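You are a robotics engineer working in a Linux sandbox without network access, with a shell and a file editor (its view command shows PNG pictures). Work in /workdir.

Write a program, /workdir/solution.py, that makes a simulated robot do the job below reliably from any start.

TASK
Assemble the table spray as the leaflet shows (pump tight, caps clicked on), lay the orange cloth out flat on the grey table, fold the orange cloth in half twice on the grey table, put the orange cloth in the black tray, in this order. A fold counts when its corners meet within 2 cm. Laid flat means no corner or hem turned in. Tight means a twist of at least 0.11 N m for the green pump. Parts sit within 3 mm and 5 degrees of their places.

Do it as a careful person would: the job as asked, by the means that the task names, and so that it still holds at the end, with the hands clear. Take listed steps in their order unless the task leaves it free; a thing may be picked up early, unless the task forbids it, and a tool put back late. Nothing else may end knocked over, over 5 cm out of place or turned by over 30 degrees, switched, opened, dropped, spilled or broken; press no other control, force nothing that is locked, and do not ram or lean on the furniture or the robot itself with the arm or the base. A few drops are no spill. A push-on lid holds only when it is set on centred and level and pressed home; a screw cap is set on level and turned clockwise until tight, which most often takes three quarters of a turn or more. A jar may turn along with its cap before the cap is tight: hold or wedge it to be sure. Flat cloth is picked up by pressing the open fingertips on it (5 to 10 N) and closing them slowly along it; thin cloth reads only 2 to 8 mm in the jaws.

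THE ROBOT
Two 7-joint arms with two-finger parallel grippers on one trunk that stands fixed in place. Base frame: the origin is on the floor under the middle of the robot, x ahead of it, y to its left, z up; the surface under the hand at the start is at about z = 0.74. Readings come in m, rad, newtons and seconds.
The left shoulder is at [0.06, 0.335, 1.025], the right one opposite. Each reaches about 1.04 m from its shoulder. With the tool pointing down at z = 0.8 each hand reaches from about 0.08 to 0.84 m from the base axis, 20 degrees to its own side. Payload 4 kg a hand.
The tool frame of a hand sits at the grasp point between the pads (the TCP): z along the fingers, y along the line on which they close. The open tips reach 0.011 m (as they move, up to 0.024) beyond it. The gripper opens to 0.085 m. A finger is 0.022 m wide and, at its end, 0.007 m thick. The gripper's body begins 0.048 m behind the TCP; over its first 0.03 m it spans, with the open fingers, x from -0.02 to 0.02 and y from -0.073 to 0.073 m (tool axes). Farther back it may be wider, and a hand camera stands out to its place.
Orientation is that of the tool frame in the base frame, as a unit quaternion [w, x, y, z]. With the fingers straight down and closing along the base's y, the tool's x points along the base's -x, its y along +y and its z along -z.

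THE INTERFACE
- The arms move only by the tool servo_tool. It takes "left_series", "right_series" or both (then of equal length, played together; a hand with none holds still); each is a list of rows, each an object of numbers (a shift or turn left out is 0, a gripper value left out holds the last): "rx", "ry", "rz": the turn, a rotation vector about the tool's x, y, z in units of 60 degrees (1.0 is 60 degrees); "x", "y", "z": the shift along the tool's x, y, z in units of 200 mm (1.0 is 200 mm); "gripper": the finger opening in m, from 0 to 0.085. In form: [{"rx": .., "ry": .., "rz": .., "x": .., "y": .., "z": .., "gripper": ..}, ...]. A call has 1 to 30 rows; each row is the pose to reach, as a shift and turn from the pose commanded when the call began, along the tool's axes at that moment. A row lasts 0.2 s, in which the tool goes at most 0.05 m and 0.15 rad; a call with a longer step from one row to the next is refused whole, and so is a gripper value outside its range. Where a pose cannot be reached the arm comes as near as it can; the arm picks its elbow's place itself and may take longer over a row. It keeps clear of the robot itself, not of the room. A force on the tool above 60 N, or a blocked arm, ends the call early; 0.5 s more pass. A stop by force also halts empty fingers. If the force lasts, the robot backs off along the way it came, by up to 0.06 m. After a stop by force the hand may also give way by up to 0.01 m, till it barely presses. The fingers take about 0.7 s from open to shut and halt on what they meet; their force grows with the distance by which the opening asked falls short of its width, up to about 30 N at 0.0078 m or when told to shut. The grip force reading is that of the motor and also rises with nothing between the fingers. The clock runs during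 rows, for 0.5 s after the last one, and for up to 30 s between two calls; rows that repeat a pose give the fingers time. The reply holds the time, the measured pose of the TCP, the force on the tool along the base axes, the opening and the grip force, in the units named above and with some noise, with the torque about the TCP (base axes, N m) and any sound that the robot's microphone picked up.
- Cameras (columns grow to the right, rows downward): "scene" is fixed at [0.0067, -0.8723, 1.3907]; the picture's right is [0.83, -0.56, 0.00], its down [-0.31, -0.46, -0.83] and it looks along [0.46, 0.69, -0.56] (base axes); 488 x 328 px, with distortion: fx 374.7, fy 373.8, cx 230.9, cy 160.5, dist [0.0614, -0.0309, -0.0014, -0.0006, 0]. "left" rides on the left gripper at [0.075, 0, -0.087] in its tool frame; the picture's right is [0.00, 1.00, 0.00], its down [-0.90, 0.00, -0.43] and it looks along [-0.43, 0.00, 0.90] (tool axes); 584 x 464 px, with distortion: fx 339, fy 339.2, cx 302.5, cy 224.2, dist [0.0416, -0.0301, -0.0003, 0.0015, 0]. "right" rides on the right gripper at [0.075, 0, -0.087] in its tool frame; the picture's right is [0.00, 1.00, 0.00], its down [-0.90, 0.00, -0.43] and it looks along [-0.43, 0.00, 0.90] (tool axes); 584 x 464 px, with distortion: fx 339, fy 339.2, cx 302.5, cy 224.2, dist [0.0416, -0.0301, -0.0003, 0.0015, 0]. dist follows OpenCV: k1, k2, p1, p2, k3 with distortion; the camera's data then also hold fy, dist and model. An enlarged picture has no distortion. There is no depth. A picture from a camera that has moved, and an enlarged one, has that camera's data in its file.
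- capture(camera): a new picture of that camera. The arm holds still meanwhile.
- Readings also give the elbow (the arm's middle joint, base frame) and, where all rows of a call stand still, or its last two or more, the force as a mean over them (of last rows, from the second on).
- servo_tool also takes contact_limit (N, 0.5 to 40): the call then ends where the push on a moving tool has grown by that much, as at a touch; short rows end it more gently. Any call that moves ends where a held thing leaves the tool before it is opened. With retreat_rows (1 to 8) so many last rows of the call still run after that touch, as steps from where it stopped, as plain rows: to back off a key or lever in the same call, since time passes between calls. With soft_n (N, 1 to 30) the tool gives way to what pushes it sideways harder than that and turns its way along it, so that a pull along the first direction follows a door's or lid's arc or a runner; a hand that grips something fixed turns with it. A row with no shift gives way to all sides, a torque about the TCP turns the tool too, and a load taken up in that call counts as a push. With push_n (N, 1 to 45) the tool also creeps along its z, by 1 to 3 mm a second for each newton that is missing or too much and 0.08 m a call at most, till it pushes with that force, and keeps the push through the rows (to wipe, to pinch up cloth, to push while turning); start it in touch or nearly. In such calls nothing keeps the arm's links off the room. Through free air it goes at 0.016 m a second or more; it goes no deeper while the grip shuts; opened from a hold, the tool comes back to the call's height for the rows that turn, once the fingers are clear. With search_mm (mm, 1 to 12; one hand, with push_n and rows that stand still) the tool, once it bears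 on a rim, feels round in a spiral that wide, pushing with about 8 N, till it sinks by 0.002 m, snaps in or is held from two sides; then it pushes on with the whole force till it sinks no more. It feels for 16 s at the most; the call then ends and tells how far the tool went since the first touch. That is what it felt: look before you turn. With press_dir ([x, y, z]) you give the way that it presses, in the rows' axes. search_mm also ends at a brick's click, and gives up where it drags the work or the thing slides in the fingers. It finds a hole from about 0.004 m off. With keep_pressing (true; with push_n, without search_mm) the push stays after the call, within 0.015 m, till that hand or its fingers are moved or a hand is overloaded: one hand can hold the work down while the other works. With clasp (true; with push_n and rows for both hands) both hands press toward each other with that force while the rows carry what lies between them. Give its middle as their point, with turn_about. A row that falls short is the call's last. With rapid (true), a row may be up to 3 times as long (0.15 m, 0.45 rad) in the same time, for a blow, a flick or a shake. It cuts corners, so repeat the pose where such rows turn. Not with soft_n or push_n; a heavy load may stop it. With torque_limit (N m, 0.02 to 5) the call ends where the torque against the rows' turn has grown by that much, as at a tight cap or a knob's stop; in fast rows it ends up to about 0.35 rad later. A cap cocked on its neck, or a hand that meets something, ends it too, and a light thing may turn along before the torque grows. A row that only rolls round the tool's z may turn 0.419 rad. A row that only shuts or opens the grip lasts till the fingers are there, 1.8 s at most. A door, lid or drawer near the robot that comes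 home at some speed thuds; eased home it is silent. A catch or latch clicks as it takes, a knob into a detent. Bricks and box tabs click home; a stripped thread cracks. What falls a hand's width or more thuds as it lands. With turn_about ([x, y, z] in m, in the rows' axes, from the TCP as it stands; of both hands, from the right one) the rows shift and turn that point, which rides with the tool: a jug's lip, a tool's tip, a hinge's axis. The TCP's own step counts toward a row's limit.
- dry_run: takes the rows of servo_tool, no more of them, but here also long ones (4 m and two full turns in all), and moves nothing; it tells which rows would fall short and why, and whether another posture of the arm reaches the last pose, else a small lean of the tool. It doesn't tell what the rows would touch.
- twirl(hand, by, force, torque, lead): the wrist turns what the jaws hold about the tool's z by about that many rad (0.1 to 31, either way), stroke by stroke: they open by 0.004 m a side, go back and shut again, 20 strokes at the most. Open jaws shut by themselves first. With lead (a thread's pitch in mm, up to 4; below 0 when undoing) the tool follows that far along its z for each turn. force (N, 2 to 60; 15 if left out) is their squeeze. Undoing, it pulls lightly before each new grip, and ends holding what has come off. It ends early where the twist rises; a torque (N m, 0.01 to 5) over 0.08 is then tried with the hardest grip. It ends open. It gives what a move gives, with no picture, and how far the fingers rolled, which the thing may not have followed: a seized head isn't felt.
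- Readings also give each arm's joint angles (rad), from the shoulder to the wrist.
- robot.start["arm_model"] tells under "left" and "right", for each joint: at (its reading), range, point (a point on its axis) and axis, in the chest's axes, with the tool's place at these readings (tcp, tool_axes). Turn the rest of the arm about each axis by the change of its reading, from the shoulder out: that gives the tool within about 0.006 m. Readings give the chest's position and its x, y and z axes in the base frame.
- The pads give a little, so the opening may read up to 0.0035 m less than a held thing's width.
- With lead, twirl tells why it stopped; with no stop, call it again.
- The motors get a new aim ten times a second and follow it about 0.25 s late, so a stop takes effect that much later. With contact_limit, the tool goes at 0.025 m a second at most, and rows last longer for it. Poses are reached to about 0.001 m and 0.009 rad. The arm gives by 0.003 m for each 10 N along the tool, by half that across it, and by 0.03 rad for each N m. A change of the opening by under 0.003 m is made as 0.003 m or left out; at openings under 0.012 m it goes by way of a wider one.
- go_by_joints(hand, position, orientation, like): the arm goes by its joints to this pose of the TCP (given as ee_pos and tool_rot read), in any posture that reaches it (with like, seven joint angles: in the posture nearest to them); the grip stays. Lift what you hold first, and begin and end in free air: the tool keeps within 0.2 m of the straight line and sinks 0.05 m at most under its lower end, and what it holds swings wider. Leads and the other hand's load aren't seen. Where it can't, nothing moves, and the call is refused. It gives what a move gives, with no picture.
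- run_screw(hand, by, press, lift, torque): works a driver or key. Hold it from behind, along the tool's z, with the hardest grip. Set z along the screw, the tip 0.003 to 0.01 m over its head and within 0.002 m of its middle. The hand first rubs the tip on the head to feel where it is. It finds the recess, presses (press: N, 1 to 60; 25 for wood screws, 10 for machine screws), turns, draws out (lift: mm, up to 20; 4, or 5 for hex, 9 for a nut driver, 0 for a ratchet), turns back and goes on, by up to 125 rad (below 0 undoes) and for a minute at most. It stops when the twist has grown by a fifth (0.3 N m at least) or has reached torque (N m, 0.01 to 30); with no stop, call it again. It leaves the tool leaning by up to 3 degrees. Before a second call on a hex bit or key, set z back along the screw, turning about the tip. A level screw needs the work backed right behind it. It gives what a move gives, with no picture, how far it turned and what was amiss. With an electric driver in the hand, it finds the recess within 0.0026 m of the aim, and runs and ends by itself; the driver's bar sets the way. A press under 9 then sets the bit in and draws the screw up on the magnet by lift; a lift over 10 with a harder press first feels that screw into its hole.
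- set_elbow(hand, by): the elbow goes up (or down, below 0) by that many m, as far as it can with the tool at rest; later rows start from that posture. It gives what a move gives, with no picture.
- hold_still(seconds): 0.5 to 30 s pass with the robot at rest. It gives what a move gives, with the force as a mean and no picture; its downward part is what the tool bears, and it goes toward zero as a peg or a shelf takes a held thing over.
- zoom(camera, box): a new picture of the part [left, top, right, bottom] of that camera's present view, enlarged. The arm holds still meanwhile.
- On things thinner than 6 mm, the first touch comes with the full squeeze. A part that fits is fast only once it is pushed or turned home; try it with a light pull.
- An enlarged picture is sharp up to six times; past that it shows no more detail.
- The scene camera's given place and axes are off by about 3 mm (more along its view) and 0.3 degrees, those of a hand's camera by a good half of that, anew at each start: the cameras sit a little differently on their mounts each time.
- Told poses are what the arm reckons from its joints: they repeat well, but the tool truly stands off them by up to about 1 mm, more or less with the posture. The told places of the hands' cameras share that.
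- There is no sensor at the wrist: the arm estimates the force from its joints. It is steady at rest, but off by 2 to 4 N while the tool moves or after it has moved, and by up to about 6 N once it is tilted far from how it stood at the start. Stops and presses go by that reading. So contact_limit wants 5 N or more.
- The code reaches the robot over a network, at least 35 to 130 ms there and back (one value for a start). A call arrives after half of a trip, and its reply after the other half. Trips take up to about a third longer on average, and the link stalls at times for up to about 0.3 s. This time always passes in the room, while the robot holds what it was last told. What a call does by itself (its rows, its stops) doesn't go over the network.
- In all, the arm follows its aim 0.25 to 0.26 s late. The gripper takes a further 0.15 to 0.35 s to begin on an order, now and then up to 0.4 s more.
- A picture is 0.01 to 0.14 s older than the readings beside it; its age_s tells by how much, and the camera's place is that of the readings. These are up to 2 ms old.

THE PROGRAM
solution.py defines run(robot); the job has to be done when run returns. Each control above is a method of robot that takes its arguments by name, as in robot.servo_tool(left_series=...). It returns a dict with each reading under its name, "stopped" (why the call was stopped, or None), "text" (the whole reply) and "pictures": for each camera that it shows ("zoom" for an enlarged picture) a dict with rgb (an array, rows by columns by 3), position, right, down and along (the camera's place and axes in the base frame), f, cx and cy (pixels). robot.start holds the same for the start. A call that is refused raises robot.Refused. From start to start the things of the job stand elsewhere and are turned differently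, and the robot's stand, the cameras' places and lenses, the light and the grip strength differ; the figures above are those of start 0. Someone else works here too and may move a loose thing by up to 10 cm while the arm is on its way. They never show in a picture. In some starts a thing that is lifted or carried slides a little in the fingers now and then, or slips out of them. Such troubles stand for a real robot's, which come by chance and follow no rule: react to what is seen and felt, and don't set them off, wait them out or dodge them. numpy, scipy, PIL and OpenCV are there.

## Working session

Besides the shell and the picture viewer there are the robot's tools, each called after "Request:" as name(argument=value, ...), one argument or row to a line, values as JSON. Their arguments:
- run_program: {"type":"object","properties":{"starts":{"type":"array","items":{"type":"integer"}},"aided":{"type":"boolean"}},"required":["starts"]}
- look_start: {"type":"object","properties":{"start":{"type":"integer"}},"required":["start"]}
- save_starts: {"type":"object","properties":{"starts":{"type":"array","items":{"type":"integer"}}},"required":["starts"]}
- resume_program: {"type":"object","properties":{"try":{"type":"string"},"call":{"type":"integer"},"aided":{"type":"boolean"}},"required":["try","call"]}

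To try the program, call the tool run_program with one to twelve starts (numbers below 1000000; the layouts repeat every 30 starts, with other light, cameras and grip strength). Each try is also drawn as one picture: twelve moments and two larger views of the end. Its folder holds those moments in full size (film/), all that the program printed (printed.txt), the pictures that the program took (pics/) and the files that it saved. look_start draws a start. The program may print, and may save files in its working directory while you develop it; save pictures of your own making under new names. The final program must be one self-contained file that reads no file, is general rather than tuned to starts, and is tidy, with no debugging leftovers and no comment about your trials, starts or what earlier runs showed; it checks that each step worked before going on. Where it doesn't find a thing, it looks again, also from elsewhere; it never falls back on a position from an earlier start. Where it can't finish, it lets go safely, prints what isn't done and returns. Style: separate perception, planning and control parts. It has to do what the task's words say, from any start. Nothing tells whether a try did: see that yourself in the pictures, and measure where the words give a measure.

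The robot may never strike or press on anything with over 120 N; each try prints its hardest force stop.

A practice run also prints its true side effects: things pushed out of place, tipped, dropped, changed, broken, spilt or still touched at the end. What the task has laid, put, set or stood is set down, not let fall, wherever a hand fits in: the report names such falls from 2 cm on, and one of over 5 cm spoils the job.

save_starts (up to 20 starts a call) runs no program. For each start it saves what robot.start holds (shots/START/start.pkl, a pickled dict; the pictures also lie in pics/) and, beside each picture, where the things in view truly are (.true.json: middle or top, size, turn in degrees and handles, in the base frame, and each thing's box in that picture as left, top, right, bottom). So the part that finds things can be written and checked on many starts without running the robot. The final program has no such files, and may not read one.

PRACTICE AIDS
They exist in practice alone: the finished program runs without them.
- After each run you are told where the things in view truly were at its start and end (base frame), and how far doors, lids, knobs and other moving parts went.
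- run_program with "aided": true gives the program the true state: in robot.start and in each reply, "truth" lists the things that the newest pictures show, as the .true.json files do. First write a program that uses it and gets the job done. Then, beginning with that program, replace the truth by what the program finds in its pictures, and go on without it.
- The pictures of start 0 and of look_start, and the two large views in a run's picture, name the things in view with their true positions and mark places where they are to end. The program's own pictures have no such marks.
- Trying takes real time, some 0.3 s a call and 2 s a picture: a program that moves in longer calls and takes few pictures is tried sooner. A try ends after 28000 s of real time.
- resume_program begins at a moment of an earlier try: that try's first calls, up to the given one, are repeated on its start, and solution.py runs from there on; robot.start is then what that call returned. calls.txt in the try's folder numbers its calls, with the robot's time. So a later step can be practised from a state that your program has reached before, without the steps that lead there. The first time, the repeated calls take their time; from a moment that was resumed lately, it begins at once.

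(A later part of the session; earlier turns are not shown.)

```bash
cd /workdir && ls -la src dev tools && cat src/10_base.py src/20_view.py src/22_cloth.py
```

```text
dev:
total 68
drwxr-xr-x  2 agent agent  4096 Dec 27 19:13 .
drwxr-xr-x 11 agent agent  4096 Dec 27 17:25 ..
-rw-r--r--  1 agent agent  2977 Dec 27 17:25 cloth1.py
-rw-r--r--  1 agent agent  1480 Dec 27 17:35 cloth2.py
-rw-r--r--  1 agent agent  7518 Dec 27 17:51 cloth3.py
-rw-r--r--  1 agent agent  1797 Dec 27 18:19 cloth4.py
-rw-r--r--  1 agent agent  1867 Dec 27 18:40 cloth5.py
-rw-r--r--  1 agent agent 11485 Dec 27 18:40 clothlib.py
-rw-r--r--  1 agent agent  2023 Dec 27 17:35 common.py
-rw-r--r--  1 agent agent   185 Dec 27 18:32 fold1.py
-rw-r--r--  1 agent agent  1195 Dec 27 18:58 pinch1.py
-rw-r--r--  1 agent agent   749 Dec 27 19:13 rec.py
-rw-r--r--  1 agent agent  1512 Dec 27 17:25 starts.py
-rw-r--r--  1 agent agent  2046 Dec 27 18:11 tray1.py

src:
total 64
drwxr-xr-x  2 agent agent  4096 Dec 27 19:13 .
drwxr-xr-x 11 agent agent  4096 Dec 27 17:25 ..
-rw-r--r--  1 agent agent  3438 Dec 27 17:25 10_base.py
-rw-r--r--  1 agent agent  4326 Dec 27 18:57 20_view.py
-rw-r--r--  1 agent agent  5150 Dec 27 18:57 22_cloth.py
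-rw-r--r--  1 agent agent  6069 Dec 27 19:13 30_planning.py
-rw-r--r--  1 agent agent 12133 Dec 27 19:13 32_plan_cloth.py
-rw-r--r--  1 agent agent  6299 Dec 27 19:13 40_control.py
-rw-r--r--  1 agent agent  4873 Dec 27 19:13 42_cloth_work.py

tools:
total 60
drwxr-xr-x  2 agent agent 4096 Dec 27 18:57 .
drwxr-xr-x 11 agent agent 4096 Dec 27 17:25 ..
-rwxr-xr-x  1 agent agent  229 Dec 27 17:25 build.sh
-rw-r--r--  1 agent agent 1232 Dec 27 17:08 c0.py
-rw-r--r--  1 agent agent  862 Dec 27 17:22 c1.py
-rw-r--r--  1 agent agent  911 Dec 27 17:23 c2.py
-rw-r--r--  1 agent agent 3077 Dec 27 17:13 e1.py
-rw-r--r--  1 agent agent  873 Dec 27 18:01 layouts.py
-rw-r--r--  1 agent agent  834 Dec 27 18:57 lib.py
-rw-r--r--  1 agent agent  450 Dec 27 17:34 pk.py
-rw-r--r--  1 agent agent  814 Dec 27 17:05 sheet.py
-rw-r--r--  1 agent agent 1533 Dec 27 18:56 t1.py
-rw-r--r--  1 agent agent  687 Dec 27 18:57 t2.py
-rw-r--r--  1 agent agent 5467 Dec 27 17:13 xlib.py
import math
from dataclasses import dataclass, field, replace

import cv2
import numpy as np
from scipy import ndimage
from scipy.optimize import least_squares
from scipy.spatial.transform import Rotation

# ======================================================================================
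# Geometry (base frame, metres; angles in degrees)
# ======================================================================================

TABLE_Z = 0.74
SIDES = ("left", "right")
SHOULDER = {"left": np.array([0.06, 0.335, 1.025]), "right": np.array([0.06, -0.335, 1.025])}
WRIST_TO_TCP = 0.31
CAMERA_AT = np.array([0.075, 0.0, -0.087])
FINGERS_DOWN = np.diag([-1.0, 1.0, -1.0])
UP = np.array([0.0, 0.0, 1.0])


class Trouble(Exception):
    """A step did not work and cannot be mended."""


def norm(v):
    return float(np.linalg.norm(v))


def unit(v):
    return np.asarray(v, float) / max(norm(v), 1e-12)


def heading(angle):
    return np.array([math.cos(math.radians(angle)), math.sin(math.radians(angle))])


def bearing(v):
    return math.degrees(math.atan2(v[1], v[0]))


def left_of(v):
    return np.array([-v[1], v[0]])


def nearest_turn(angle, near):
    """The angle, give or take full turns, that lies closest to near."""
    return near + (angle - near + 180.0) % 360.0 - 180.0


def at(xy, height):
    """The point so high above the table."""
    return np.array([xy[0], xy[1], TABLE_Z + height])


def tip_reach(opening):
    """How far the fingertips stand out beyond the TCP: they swing on links."""
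    return math.sqrt(0.05715 ** 2 - (opening / 2 - 0.0052) ** 2) - 0.0322


def lean_matrix(lean):
    return Rotation.from_rotvec(np.radians([lean[1], -lean[0], 0.0])).as_matrix()


@dataclass(frozen=True)
class Pose:
    """A tool pose. At yaw 0 the hand's camera is on the robot's side. The fingers point
    away from straight down by the level vector lean."""
    p: np.ndarray
    yaw: float
    lean: np.ndarray = field(default_factory=lambda: np.zeros(2))

    @classmethod
    def from_reading(cls, position, quaternion):
        w, x, y, z = quaternion
        axes = Rotation.from_quat([x, y, z, w]).as_matrix()
        lean = unit(axes[:2, 2]) * math.degrees(math.atan2(norm(axes[:2, 2]), -axes[2, 2]))
        return cls(np.array(position, float), bearing(-(lean_matrix(lean).T @ axes)[:, 0]), lean)

    @property
    def axes(self):
        return lean_matrix(self.lean) @ Rotation.from_euler("z", self.yaw, degrees=True).as_matrix() @ FINGERS_DOWN

    @property
    def wrist(self):
        return self.p - WRIST_TO_TCP * self.axes[:, 2]

    def shifted(self, by):
        return replace(self, p=self.p + by)

    def raised(self, by):
        return self.shifted(UP * by)

    def at_z(self, z):
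        return self.raised(z - self.p[2])

    def placing(self, local, point):
        """This attitude, moved so that the tool-frame point local lies at point."""
        return replace(self, p=np.asarray(point, float) - self.axes @ local)

    def toward(self, other, share):
        return Pose(self.p + (other.p - self.p) * share, self.yaw + (other.yaw - self.yaw) * share,
                    self.lean + (other.lean - self.lean) * share)


def neutral_yaw(side, pose):
    """The yaw at which the last joint is in the middle of its range."""
    return bearing(pose.wrist - SHOULDER[side]) + 180.0


def wrist_roll(side, pose):
    return nearest_turn(pose.yaw - neutral_yaw(side, pose), 0.0)


# ======================================================================================
# Perception: pictures
# ======================================================================================


class View:
    """One picture with its camera; colours are balanced so that the table is a neutral grey of about 1."""

    def __init__(self, picture, grey=None):
        self.origin = np.array(picture["position"], float)
        self.axes = np.array([picture["right"], picture["down"], picture["along"]], float)
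        self.matrix = np.array([[picture["f"], 0, picture["cx"]], [0, picture.get("fy", picture["f"]), picture["cy"]],
                                [0, 0, 1.0]])
        self.lens = np.zeros(5) if picture.get("dist") is None else np.array(picture["dist"], float)
        rgb = np.asarray(picture["rgb"], np.float32)
        self.clear = self._beside_fingers(*rgb.shape[:2])
        self.grey = self._table_grey(rgb) if grey is None else grey
        self.rgb = rgb / self.grey

    def _beside_fingers(self, rows, columns):
        """The pixels that open fingers leave free."""
        x = (np.arange(columns) - self.matrix[0, 2]) / self.matrix[0, 0]
        y = (np.arange(rows) - self.matrix[1, 2])[:, None] / self.matrix[1, 1]
        return (y < 0.12) | ((np.abs(x) < 0.31) & (y < 0.6))

    def _table_grey(self, rgb):
        pixels = cv2.blur(rgb, (5, 5))[::4, ::4][self.clear[::4, ::4]]
        pixels = pixels[np.ptp(pixels, axis=1) < 0.3 * pixels.max(axis=1)]
        level = pixels.mean(axis=1)
        return np.median(pixels[level >= np.median(level)], axis=0).astype(np.float32)

    def project(self, points):
        local = (np.atleast_2d(points) - self.origin) @ self.axes.T
        x, y = (np.clip(local[:, k] / np.maximum(local[:, 2], 1e-3), -1.6, 1.6) for k in (0, 1))
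        k1, k2, p1, p2, k3 = self.lens
        square = np.minimum(x * x + y * y, 1.5)
        swell = 1 + square * (k1 + square * (k2 + square * k3))
        bent = np.c_[x * swell + 2 * p1 * x * y + p2 * (square + 2 * x * x),
                     y * swell + p1 * (square + 2 * y * y) + 2 * p2 * x * y]
        return bent * np.diag(self.matrix)[:2] + self.matrix[:2, 2]

    def rays(self, pixels):
        flat = cv2.undistortPoints(np.array(pixels, float).reshape(-1, 1, 2), self.matrix, self.lens).reshape(-1, 2)
        rays = np.c_[flat, np.ones(len(flat))] @ self.axes
        return rays / np.linalg.norm(rays, axis=1, keepdims=True)

    def on_level(self, pixels, height):
        """Where the pixels' rays meet the level so high above the table."""
        rays = self.rays(pixels)
        return self.origin[:2] + rays[:, :2] * (TABLE_Z + height - self.origin[2]) / np.minimum(rays[:, 2:], -1e-3)

    def sample(self, image, points):
        """The image's values at points (any shape by 3); NaN where they are out of sight."""
        pixels = self.project(points.reshape(-1, 3))[:, ::-1].T
        seen = ndimage.map_coordinates(self.clear.astype(np.uint8), pixels, order=0) > 0
        values = ndimage.map_coordinates(image.astype(np.float32), pixels, order=1, mode="nearest")
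        return np.where(seen, values, np.nan).reshape(points.shape[:-1])

    def box_round(self, points, margin=6):
        pixels = self.project(points)
        low, high = pixels.min(axis=0) - margin, pixels.max(axis=0) + margin
        size = np.array(self.rgb.shape[1::-1]) - 1
        return [int(value) for value in (*np.clip(low, 0, size - 20), *np.clip(high, 20, size))]

    def colours(self, blur=1.0):
        """Masks of the colours that the job's things have."""
        red, green, blue = np.moveaxis(cv2.GaussianBlur(self.rgb, (0, 0), blur), 2, 0) + 0.01
        masks = {"orange": (blue < 0.42 * red) & (green < 0.70 * red) & (red > 0.15),
                 "yellow": (blue < 0.5 * green) & (green > 0.76 * red) & (green < 1.1 * red) & (red > 0.3),
                 "green": (red < 0.68 * green) & (blue < 0.85 * green) & (green > 0.15),
                 "blue": (red < 0.62 * blue) & (green < 0.8 * blue) & (blue > 0.25)}
        return {name: mask & self.clear for name, mask in masks.items()}


def on_table(xy, height=0.0):
    """Points (any shape by 2) lifted to a level."""
    xy = np.asarray(xy, float)
    return np.concatenate([xy, np.full((*xy.shape[:-1], 1), TABLE_Z + height)], axis=-1)

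# ======================================================================================
# Perception: the cloth
# ======================================================================================

CLOTH_SIDE = 0.295
STEP = 0.002                                      # between the points of an outline


@dataclass(frozen=True)
class Cloth:
    """The cloth from above: its outline (anticlockwise), where that is hem, and hems that lie inside it."""
    outline: np.ndarray
    hem: np.ndarray
    seams: np.ndarray
    whole: bool

    @property
    def area(self):
        return cv2.contourArea(self.outline.astype(np.float32))

    @property
    def centre(self):
        return (self.outline.min(axis=0) + self.outline.max(axis=0)) / 2

    def point(self, index):
        return self.outline[index % len(self.outline)]

    def stretch(self, index, start, end):
        """Indices of the outline from start to end (m) onward from index."""
        return (index + np.arange(round(start / STEP), round(end / STEP) + 1)) % len(self.outline)

    def depth(self, xy):
        """How far a point lies inside the outline."""
        return cv2.pointPolygonTest(self.outline.astype(np.float32), (float(xy[0]), float(xy[1])), True)

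    def bends(self, span=0.02):
        """The outline's turn at each point, in degrees; convex is positive."""
        shift = round(span / STEP)
        before, after = self.outline - np.roll(self.outline, shift, 0), np.roll(self.outline, -shift, 0) - self.outline
        return np.degrees(np.arctan2(before[:, 0] * after[:, 1] - before[:, 1] * after[:, 0], (before * after).sum(1)))

    def true_corners(self):
        """Indices of the roughly square tips that have a hem on both sides."""
        bends = self.bends()
        tips = np.flatnonzero((bends == ndimage.maximum_filter1d(bends, 21, mode="wrap")) & (bends > 50) & (bends < 128))
        return [int(tip) for tip in tips if self.hem[self.stretch(tip, -0.022, 0.022)].mean() > 0.62]

    def quadrangle(self):
        """The four corners where the sides' lines meet, and how far the outline stays short of each."""
        box = cv2.boxPoints(cv2.minAreaRect(self.outline.astype(np.float32) * 1000)) / 1000
        tips = sorted(int(np.argmin(np.linalg.norm(self.outline - corner, axis=1))) for corner in box)
        corners = []
        for tip in tips:
            (p, a), (q, b) = (line_through(self.outline[self.stretch(tip, *part)])
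                              for part in ((-0.07, -0.02), (0.02, 0.07)))
            across = a @ left_of(b)
            corners.append(p + a * ((q - p) @ left_of(b)) / across if abs(across) > 0.3 else self.point(tip))
        return np.array(corners), np.array([max(0.0, -self.depth(corner)) for corner in corners])


def line_through(points):
    middle = points.mean(axis=0)
    return middle, np.linalg.svd(points - middle, full_matrices=False)[2][0]


def side_lengths(corners):
    return np.linalg.norm(corners - np.roll(corners, -1, axis=0), axis=1)


def resampled(loop):
    """A closed line as points STEP apart, anticlockwise."""
    if cv2.contourArea(loop.astype(np.float32), oriented=True) < 0:
        loop = loop[::-1]
    loop = ndimage.gaussian_filter1d(np.asarray(loop, float), 1.2, axis=0, mode="wrap")
    loop = np.vstack([loop, loop[:1]])
    run = np.r_[0, np.cumsum(np.linalg.norm(np.diff(loop, axis=0), axis=1))]
    marks = np.arange(0, run[-1] - STEP / 2, STEP)
    return np.c_[np.interp(marks, run, loop[:, 0]), np.interp(marks, run, loop[:, 1])]


def find_cloth(view, height=0.004):
    """The largest orange patch, or None. The hem is yellower than the rest."""
    patches, _ = cv2.findContours(view.colours()["orange"].astype(np.uint8), cv2.RETR_EXTERNAL, cv2.CHAIN_APPROX_NONE)
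    if not patches:
        return None
    patch = max(patches, key=cv2.contourArea)
    outline = view.on_level(patch[:, 0], height)
    if len(patch) < 40 or not 0.003 < cv2.contourArea(outline.astype(np.float32)) < 0.3:
        return None
    outline = resampled(outline)
    inside = cv2.drawContours(np.zeros(view.clear.shape, np.uint8), [patch], -1, 1, -1)
    hidden = cv2.dilate(np.pad(~view.clear, 1, constant_values=True).astype(np.uint8), np.ones((5, 5)))[1:-1, 1:-1]

    pixel = (view.origin[2] - TABLE_Z) / view.matrix[0, 0]
    smooth = cv2.GaussianBlur(view.rgb, (0, 0), 0.0008 / pixel)
    tint = smooth[..., 1] / np.maximum(smooth[..., 0], 0.02)
    tint /= np.median(tint[inside > 0])
    along = np.roll(outline, -3, 0) - np.roll(outline, 3, 0)
    inward = np.c_[-along[:, 1], along[:, 0]] / np.maximum(np.linalg.norm(along, axis=1, keepdims=True), 1e-9)
    band = np.mean([view.sample(tint, on_table(outline + inward * depth, height)) for depth in (0.003, 0.0045)], axis=0)
    hem = ndimage.uniform_filter1d(np.nan_to_num(band), 3, mode="wrap") > 1.11
    rows, columns = np.nonzero((tint > 1.14) & (cv2.distanceTransform(inside, cv2.DIST_L2, 3) * pixel > 0.013))
    seams = view.on_level(np.c_[columns, rows], height) if len(rows) else np.zeros((0, 2))
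    return Cloth(outline, hem, np.unique(np.round(seams / STEP), axis=0) * STEP, not (hidden & inside).any())
```

```bash
cd /workdir && cat src/30_planning.py src/32_plan_cloth.py
```

```text
# ======================================================================================
# Planning: reach and clearance
# ======================================================================================

UPPER_ARM, FOREARM = 0.4208, 0.3143
AMPLE = 0.03                                      # more clearance than this is worth no more


@dataclass(frozen=True)
class Post:
    """An upright cylinder that stands on the table."""
    xy: np.ndarray
    radius: float
    height: float

    def distance(self, points):
        out = np.linalg.norm(points[:, :2] - self.xy, axis=1) - self.radius
        over = points[:, 2] - TABLE_Z - self.height
        return np.where((out > 0) & (over > 0), np.hypot(out, over), np.maximum(out, over))


@dataclass(frozen=True)
class Block:
    """A box that stands on the table; its side toward -angle leans back by slope for each unit of height."""
    xy: np.ndarray
    angle: float
    half: tuple
    height: float
    slope: float = 0.0

    def distance(self, points):
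        along = (points[:, :2] - self.xy) @ heading(self.angle)
        across = (points[:, :2] - self.xy) @ heading(self.angle + 90)
        rise = points[:, 2] - TABLE_Z
        front = (self.slope * rise - along - self.half[0]) / math.hypot(1.0, self.slope)
        gaps = np.array([np.maximum(front, along - self.half[0]), np.abs(across) - self.half[1]])
        level = np.where((gaps > 0).all(axis=0), np.hypot(*gaps), gaps.max(axis=0))
        return np.maximum(level, rise - self.height)


HAND_BALLS = np.array([
    [0, 0, -0.07, 0.024], [0, 0.022, -0.08, 0.022], [0, -0.022, -0.08, 0.022],
    [0, 0.055, -0.072, 0.018], [0, -0.055, -0.072, 0.018],
    [0, 0, -0.125, 0.041], [0, 0, -0.165, 0.041], [0, 0, -0.21, 0.043], [0, 0, -0.26, 0.05], [0, 0, -0.31, 0.065],
    [0.08, 0, -0.098, 0.021], [0.052, 0, -0.115, 0.012], [0.056, 0.022, -0.152, 0.024], [0.056, -0.022, -0.152, 0.024],
    [-0.039, 0, -0.095, 0.024], [-0.039, 0, -0.108, 0.022]])


def finger_balls(opening):
    """Spheres (x, y, z, radius) in the tool frame round both fingers."""
    tip, half = tip_reach(opening), opening / 2
    one = [[x, half + 0.004, tip - back, 0.0065] for x in (-0.006, 0.006) for back in (0.006, 0.018, 0.03)]
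    one += [[0, half + 0.016, tip - 0.052, 0.017], [0, half / 2 + 0.037, tip - 0.07, 0.017]]
    return np.array(one + [[x, -y, z, radius] for x, y, z, radius in one])


def hand_balls(pose, opening):
    balls = np.vstack([HAND_BALLS, finger_balls(opening)])
    return pose.p + balls[:, :3] @ pose.axes.T, balls[:, 3]


def elbow_place(side, pose):
    """About where the arm puts its elbow: up, and a little to the outside."""
    line = pose.wrist - SHOULDER[side]
    length = min(max(norm(line), 0.2), UPPER_ARM + FOREARM)
    along = (UPPER_ARM ** 2 - FOREARM ** 2 + length ** 2) / (2 * length)
    way, outward = unit(line), np.array([-0.2, math.copysign(0.25, SHOULDER[side][1]), 1.0])
    return SHOULDER[side] + way * along + unit(outward - way * (outward @ way)) * math.sqrt(
        max(UPPER_ARM ** 2 - along ** 2, 0.0))


def reach_margin(side, pose):
    """How far (m; angles scaled to suit) the pose lies inside what the arm can do."""
    line = pose.wrist - SHOULDER[side]
    bend = math.degrees(math.acos(np.clip(unit(pose.wrist - elbow_place(side, pose)) @ pose.axes[:, 2], -1, 1)))
    centres, radii = hand_balls(pose, 0.04)
    column = Post(SHOULDER[side][:2], 0.07, 0.36)
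    return min(0.725 - norm(line), norm(line) - 0.27, norm(line[:2]) - 0.12, (113 - bend) * 0.003,
               (162 - abs(wrist_roll(side, pose))) * 0.002, float((column.distance(centres) - radii).min()) - 0.01)


def clearance(pose, opening, solids):
    centres, radii = hand_balls(pose, opening)
    body = len(HAND_BALLS)
    gaps = [(centres[:body, 2] - radii[:body]).min() - TABLE_Z]
    return float(min(gaps + [(solid.distance(centres) - radii).min() for solid in solids]))


def arm_balls(side, pose, opening):
    centres, radii = hand_balls(pose, opening)
    links = np.vstack([np.linspace(pose.wrist, elbow_place(side, pose), 7),
                       np.linspace(elbow_place(side, pose), SHOULDER[side], 8)])
    return np.vstack([centres, links]), np.r_[radii, np.full(len(links), 0.06)]


def arm_gap(poses, opening):
    """The least distance between the two arms."""
    (a, ra), (b, rb) = (arm_balls(side, poses[side], opening) for side in SIDES)
    return float((np.linalg.norm(a[:, None] - b[None], axis=2) - ra[:, None] - rb[None]).min())


def fitness(side, poses, opening, solids):
    """The tightest margin of one hand over the poses; below zero they will not do."""
    return min([AMPLE] + [min(reach_margin(side, pose), clearance(pose, opening, solids) - 0.005) for pose in poses])


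def pair_gap(routes, opening):
    return min([AMPLE] + [arm_gap(dict(zip(SIDES, poses)), opening) - 0.015
                          for poses in zip(routes["left"], routes["right"])])


def best(options):
    """Of (score, plan) pairs, the one with the highest score."""
    return max(options, key=lambda option: option[0], default=(-math.inf, None))



def parked(side):
    """Where an idle hand waits, out of the other's way and out of its pictures."""
    return Pose(np.array([0.33, math.copysign(0.5, SHOULDER[side][1]), 1.04]), 180.0)


def plan_view(xy, height, solids, sides=SIDES):
    """A hand and a pose whose camera looks straight down on xy, from as near that height as it can."""
    def rate(side, lower, back, yaw):
        lean = -heading(yaw) * 15 + AHEAD * math.degrees(back / (height - lower))
        pose = Pose(np.zeros(3), yaw, lean).placing(CAMERA_AT, at(xy - AHEAD * back, height - lower))
        margin = min(fitness(side, [pose], 0.085, solids), 0.01)
        nearer = -abs(xy[1] - SHOULDER[side][1])
        return 30 * margin - lower - 1.5 * back - 2e-4 * abs(yaw - 180) + 0.01 * nearer, (side, pose)

    return best(rate(side, lower, back, yaw) for side in sides for lower in (0.0, 0.03, 0.06, 0.1)
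                for back in (0.0, 0.04, 0.09) for yaw in (180.0, 90.0, 270.0))[1]

# ======================================================================================
# Planning: the cloth
# ======================================================================================

HEM_PINCH, RIDGE_PINCH, SPINE_PINCH = 0.04, 0.055, 0.04       # openings from which the pads close
HOLD_SPAN = 0.272                                 # between two hands that hold the ends of an edge
LAY_STROKE = 0.32
AHEAD, LEFTWARD = np.eye(2)


@dataclass(frozen=True)
class Pinch:
    """Where the pads close on the cloth: square to the line along, which points to the other hand."""
    xy: np.ndarray
    along: np.ndarray

    @property
    def yaws(self):
        return bearing(self.along), bearing(self.along) + 180.0


@dataclass(frozen=True)
class Mat:
    """The free patch of table where the cloth is worked; a stroke that lays it out ends at x = end."""
    end: float
    y: float

    @property
    def centre(self):
        return np.array([self.end + 0.03 - CLOTH_SIDE / 2, self.y])

    def as_block(self):
        return Block(self.centre, 0.0, (CLOTH_SIDE / 2, CLOTH_SIDE / 2), 0.02)


def fingertips(xy, height, yaw, lean=(0.0, 0.0), opening=0.0):
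    return Pose(np.zeros(3), yaw, np.array(lean, float)).placing([0, 0, tip_reach(opening)], at(xy, height))


def stroke(end, way, hanging, drag, yaw, tilt=np.zeros(2), leans=(0.0, 0.0), low=0.012):
    """Poses that lay a hanging cloth down: its hem just touches and is drawn along, and the rest follows it."""
    start = end - way * (hanging + drag)
    marks = ((start, hanging + 0.04, leans[0]), (start, hanging + 0.01, leans[0]),
             (start + way * 0.045, hanging - 0.016, leans[0]), (end - way * drag * 0.55, low + 0.01, leans[1]),
             (end, low, leans[1]))
    return [fingertips(xy, height, yaw, tilt - way * lean) for xy, height, lean in marks]


def lay_stroke(mat, y, yaw, tilt, hanging=0.27):
    poses = stroke(np.array([mat.end, y]), AHEAD, 0.27, LAY_STROKE - 0.27, yaw, tilt, leans=(15.0, 0.0))
    return [pose.raised(hanging - 0.27) for pose in poses[:3]] + poses[3:]


def keeps_wound(side, first, last):
    """Whether the wrist can make the turn from one pose to the other without going round the other way."""
    return abs(wrist_roll(side, last) - wrist_roll(side, first) - (last.yaw - first.yaw)) < 120


def route_fitness(side, route, opening, solids):
    return fitness(side, route, opening, solids) - (0.0 if keeps_wound(side, route[0], route[-1]) else 1.0)


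def best_together(choices, opening, solids):
    """Of each hand's possible routes, those that suit the room and each other best."""
    rated = {side: sorted(((route_fitness(side, route, opening, solids) - 1e-4 * norm(route[0].lean), route)
                           for route in routes), key=lambda option: -option[0])[:4]
             for side, routes in choices.items()}
    if len(rated) == 1:
        return best((score, {side: route}) for side, options in rated.items() for score, route in options)
    return best((min(a, b, pair_gap({"left": left, "right": right}, opening)), {"left": left, "right": right})
                for a, left in rated["left"] for b, right in rated["right"])


def plan_mat(edge, solids):
    """The patch that keeps the cloth and both hands farthest from everything."""
    def rate(mat):
        square = np.array([(x, y) for x in np.linspace(-1, 1, 7) for y in np.linspace(-1, 1, 7)]) * CLOTH_SIDE / 2
        room = min(float(solid.distance(on_table(mat.centre + square, 0.005)).min()) for solid in solids)
        on_top = mat.centre[0] - CLOTH_SIDE / 2 - edge
        hands = min(max(fitness(side, lay_stroke(mat, mat.y + sign * HOLD_SPAN / 2, yaw, np.zeros(2))[::4],
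                                HEM_PINCH, solids) for yaw in (90.0, 270.0)) for side, sign in zip(SIDES, (1, -1)))
        return min(room, on_top, hands + 0.005, 0.02) + 0.1 * (min(room, 0.07) + min(on_top, 0.06) + hands)

    return best((rate(Mat(end, y)), Mat(end, y)) for y in np.arange(-0.3, 0.31, 0.015)
                for end in np.arange(0.0, 0.11, 0.015) + max(edge + 0.275, 0.205 + LAY_STROKE))[1]


def hem_pinch(cloth, index, way):
    """A pinch on the outline a little onward from index, one pad on the table and one well on the cloth."""
    for offset in np.arange(0.013, 0.04, 0.004):
        place = index + way * round(offset / STEP)
        along = unit(cloth.point(place + way * 12) - cloth.point(place - way * 3))
        inward = left_of(along) * way
        if cloth.depth(cloth.point(place) + inward * HEM_PINCH) > 0.006:
            break
    return Pinch(cloth.point(place) + inward * (HEM_PINCH / 2 - 0.003), along)


def hem_run(cloth, corner, way, corners):
    """How far the hem follows the outline from a corner, and whether it ends at the next corner."""
    bends, count = cloth.bends(0.012), len(cloth.outline)
    for steps in range(8, round(0.33 / STEP)):
        index = (corner + way * steps) % count
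        if index in corners:
            return steps * STEP, True
        if not cloth.hem[(index + way * np.arange(4)) % count].any() or bends[index] < -50:
            return steps * STEP, False
    return 0.24, False


def clutter(cloth, pinch):
    """From 0 to 1: how much of other layers' hems shows round a pinch."""
    return min(1.0, np.count_nonzero(np.linalg.norm(cloth.seams - pinch.xy, axis=1) < 0.03) / 40)


def ways_to_hold(cloth):
    """(worth, two pinches, the length of cloth between them), best first: a whole edge, then a corner and as much
    of its edge as shows, then any two places on the outline."""
    corners, holds = cloth.true_corners(), []
    for corner in corners:
        for way in (1, -1):
            run, closed = hem_run(cloth, corner, way, corners)
            for length in np.arange(run, 0.125, -0.025):
                pair = hem_pinch(cloth, corner, way), hem_pinch(cloth, corner + way * round(length / STEP), -way)
                whole_edge = closed and length == run and run > 0.2
                worth = 0.3 + min(length, 0.29) + 0.3 * whole_edge - 0.2 * sum(clutter(cloth, pinch) for pinch in pair)
                holds.append((worth, pair, HOLD_SPAN if whole_edge else min(length - 0.026, HOLD_SPAN)))
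    places = sorted({*corners, *range(0, len(cloth.outline), 20)})
    for first in places:
        for second in places:
            apart = norm(cloth.point(first) - cloth.point(second))
            if 0.13 < apart < 0.26 and 0 < (second - first) % len(cloth.outline) < len(cloth.outline) / 2:
                pair = hem_pinch(cloth, first, 1), hem_pinch(cloth, second, -1)
                hems = cloth.hem[cloth.stretch(first, 0, 0.03)].mean() + cloth.hem[cloth.stretch(second, -0.03, 0)].mean()
                holds.append((0.1 * hems + 0.12 * (first in corners or second in corners) + 0.1 * apart, pair, apart))
    return sorted(holds, key=lambda hold: -hold[0])


def hang_places(mat, span, corner_side):
    """The y of each hand; the one with the corner stays at the mat's side, so that the rest falls onto the mat."""
    middle = mat.y + (HOLD_SPAN - span) / 2 * (1 if corner_side == "left" else -1)
    return {"left": middle + span / 2, "right": middle - span / 2}


@dataclass(frozen=True)
class Lay:
    """Both hands' pinches, their attitudes while the cloth hangs, and the hand that has the corner."""
    pinches: dict
    hangs: dict
    span: float
    corner_side: str


def plan_lay(cloth, mat, solids, chance, daring):
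    """The best hold that the hands can take; daring lets chance favour other ones."""
    holds = [(worth + daring * chance.random(), pair, span) for worth, pair, span in ways_to_hold(cloth)]
    plans = []
    for worth, pair, span in sorted(holds, key=lambda hold: -hold[0])[:24]:
        if plans and worth < best(plans)[0]:
            break
        for hands in (SIDES, SIDES[::-1]):
            places, choices = hang_places(mat, span, hands[0]), {}
            for side, pinch, other in zip(hands, pair, pair[::-1]):
                inward = -LEFTWARD if side == "left" else LEFTWARD
                turn = nearest_turn(bearing(inward) - bearing(pinch.along), 0.0)
                choices[side] = [[fingertips(pinch.xy, 0.0, yaw, unit(other.xy - pinch.xy) * tilt, HEM_PINCH),
                                  *lay_stroke(mat, places[side], yaw + turn, inward * (12.0 if span < 0.2 else 0.0))[::4]]
                                 for yaw in pinch.yaws for tilt in (0.0, 15.0, -15.0)]
            score, routes = best_together(choices, HEM_PINCH, solids)
            swing = abs(nearest_turn(bearing(routes["left"][0].p - routes["right"][0].p), 90.0) - 90.0)
            if score > -0.004 and swing < 125:
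                plans.append((worth + score - AMPLE - swing * 3e-4,
                              Lay({side: routes[side][0] for side in SIDES}, {side: routes[side][-1] for side in SIDES},
                                  span, hands[0])))
    return best(plans)[1]


def plan_shake_out(cloth, mat, solids, chance):
    """One hand takes the cloth anywhere at its edge and draws it out, so that layers which lay together part."""
    for index in chance.permutation(len(cloth.outline))[:40]:
        pinch = hem_pinch(cloth, int(index), 1)
        score, routes = best(best_together({side: [[fingertips(pinch.xy, 0.0, yaw, opening=HEM_PINCH),
                                                    *lay_stroke(mat, mat.y, yaw, np.zeros(2), 0.31)]
                                                   for yaw in pinch.yaws]}, HEM_PINCH, solids) for side in SIDES)
        if score > 0:
            return routes
    return None


def lift_and_stroke(pinch, yaw, opening, tilt, end, way, turn, hanging, **style):
    """The route of one hand that pinches up a ridge, lifts the cloth by it and lays it down behind it."""
    above = [fingertips(pinch.xy, height, yaw, pinch.along * tilt) for height in (0.03, hanging + 0.04)]
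    return [fingertips(pinch.xy, 0.0, yaw, pinch.along * tilt, opening), *above,
            *stroke(end, way, hanging, yaw=yaw + turn, tilt=heading(bearing(pinch.along) + turn) * tilt, **style)]


def plan_fold(ends, way, centre, solids, hands=SIDES, lean=0.0, opening=RIDGE_PINCH, drag=0.055):
    """Routes that fold the cloth in half along the line between the two ends, the crease ending toward way."""
    along, middle = unit(ends[1] - ends[0]), ends.mean(axis=0)
    turn = (bearing(way) - bearing(along)) % 180.0 - 90.0
    half = norm(ends[1] - ends[0]) / 2 - 0.016 if len(hands) == 2 else 0.0
    options = []
    for signs in ((1, -1), (-1, 1)):
        choices = {}
        for side, sign in zip(hands, signs):
            pinch = Pinch(middle + along * sign * half, -along * sign)
            end = centre + way * 0.06 + heading(bearing(along) + turn) * sign * half
            choices[side] = [lift_and_stroke(pinch, yaw, opening, 12.0 if 0 < half < 0.1 else 0.0, end, way, turn,
                                             CLOTH_SIDE / 2 - opening / 2 + 0.005, drag=drag, leans=(0.0, lean), low=0.012)
                             for yaw in pinch.yaws]
        options.append(best_together(choices, opening, solids))
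    return best(options)


def swing_round(held, goals):
    """Routes that raise the cloth and turn the line between the hands, without shortening it much on the way."""
    routes = {side: [] for side in SIDES}
    lines = [poses["left"].p[:2] - poses["right"].p[:2] for poses in (held, goals)]
    angles = nearest_turn(bearing(lines[0]), bearing(lines[1])), bearing(lines[1])
    for share, risen in ((0.0, 0.22), (0.33, 0.58), (0.66, 0.85), (1.0, 1.0)):
        between = {side: held[side].toward(replace(goals[side], yaw=nearest_turn(
            goals[side].yaw, held[side].yaw + angles[1] - angles[0])), share) for side in SIDES}
        middle = (between["left"].p[:2] + between["right"].p[:2]) / 2
        arm = heading(angles[0] + share * (angles[1] - angles[0])) * norm(lines[1]) / 2
        for side, sign in zip(SIDES, (1, -1)):
            z = held[side].p[2] + risen * (goals[side].p[2] - held[side].p[2])
            routes[side].append(replace(between[side], p=np.r_[middle + sign * arm, z]))
    return routes
```

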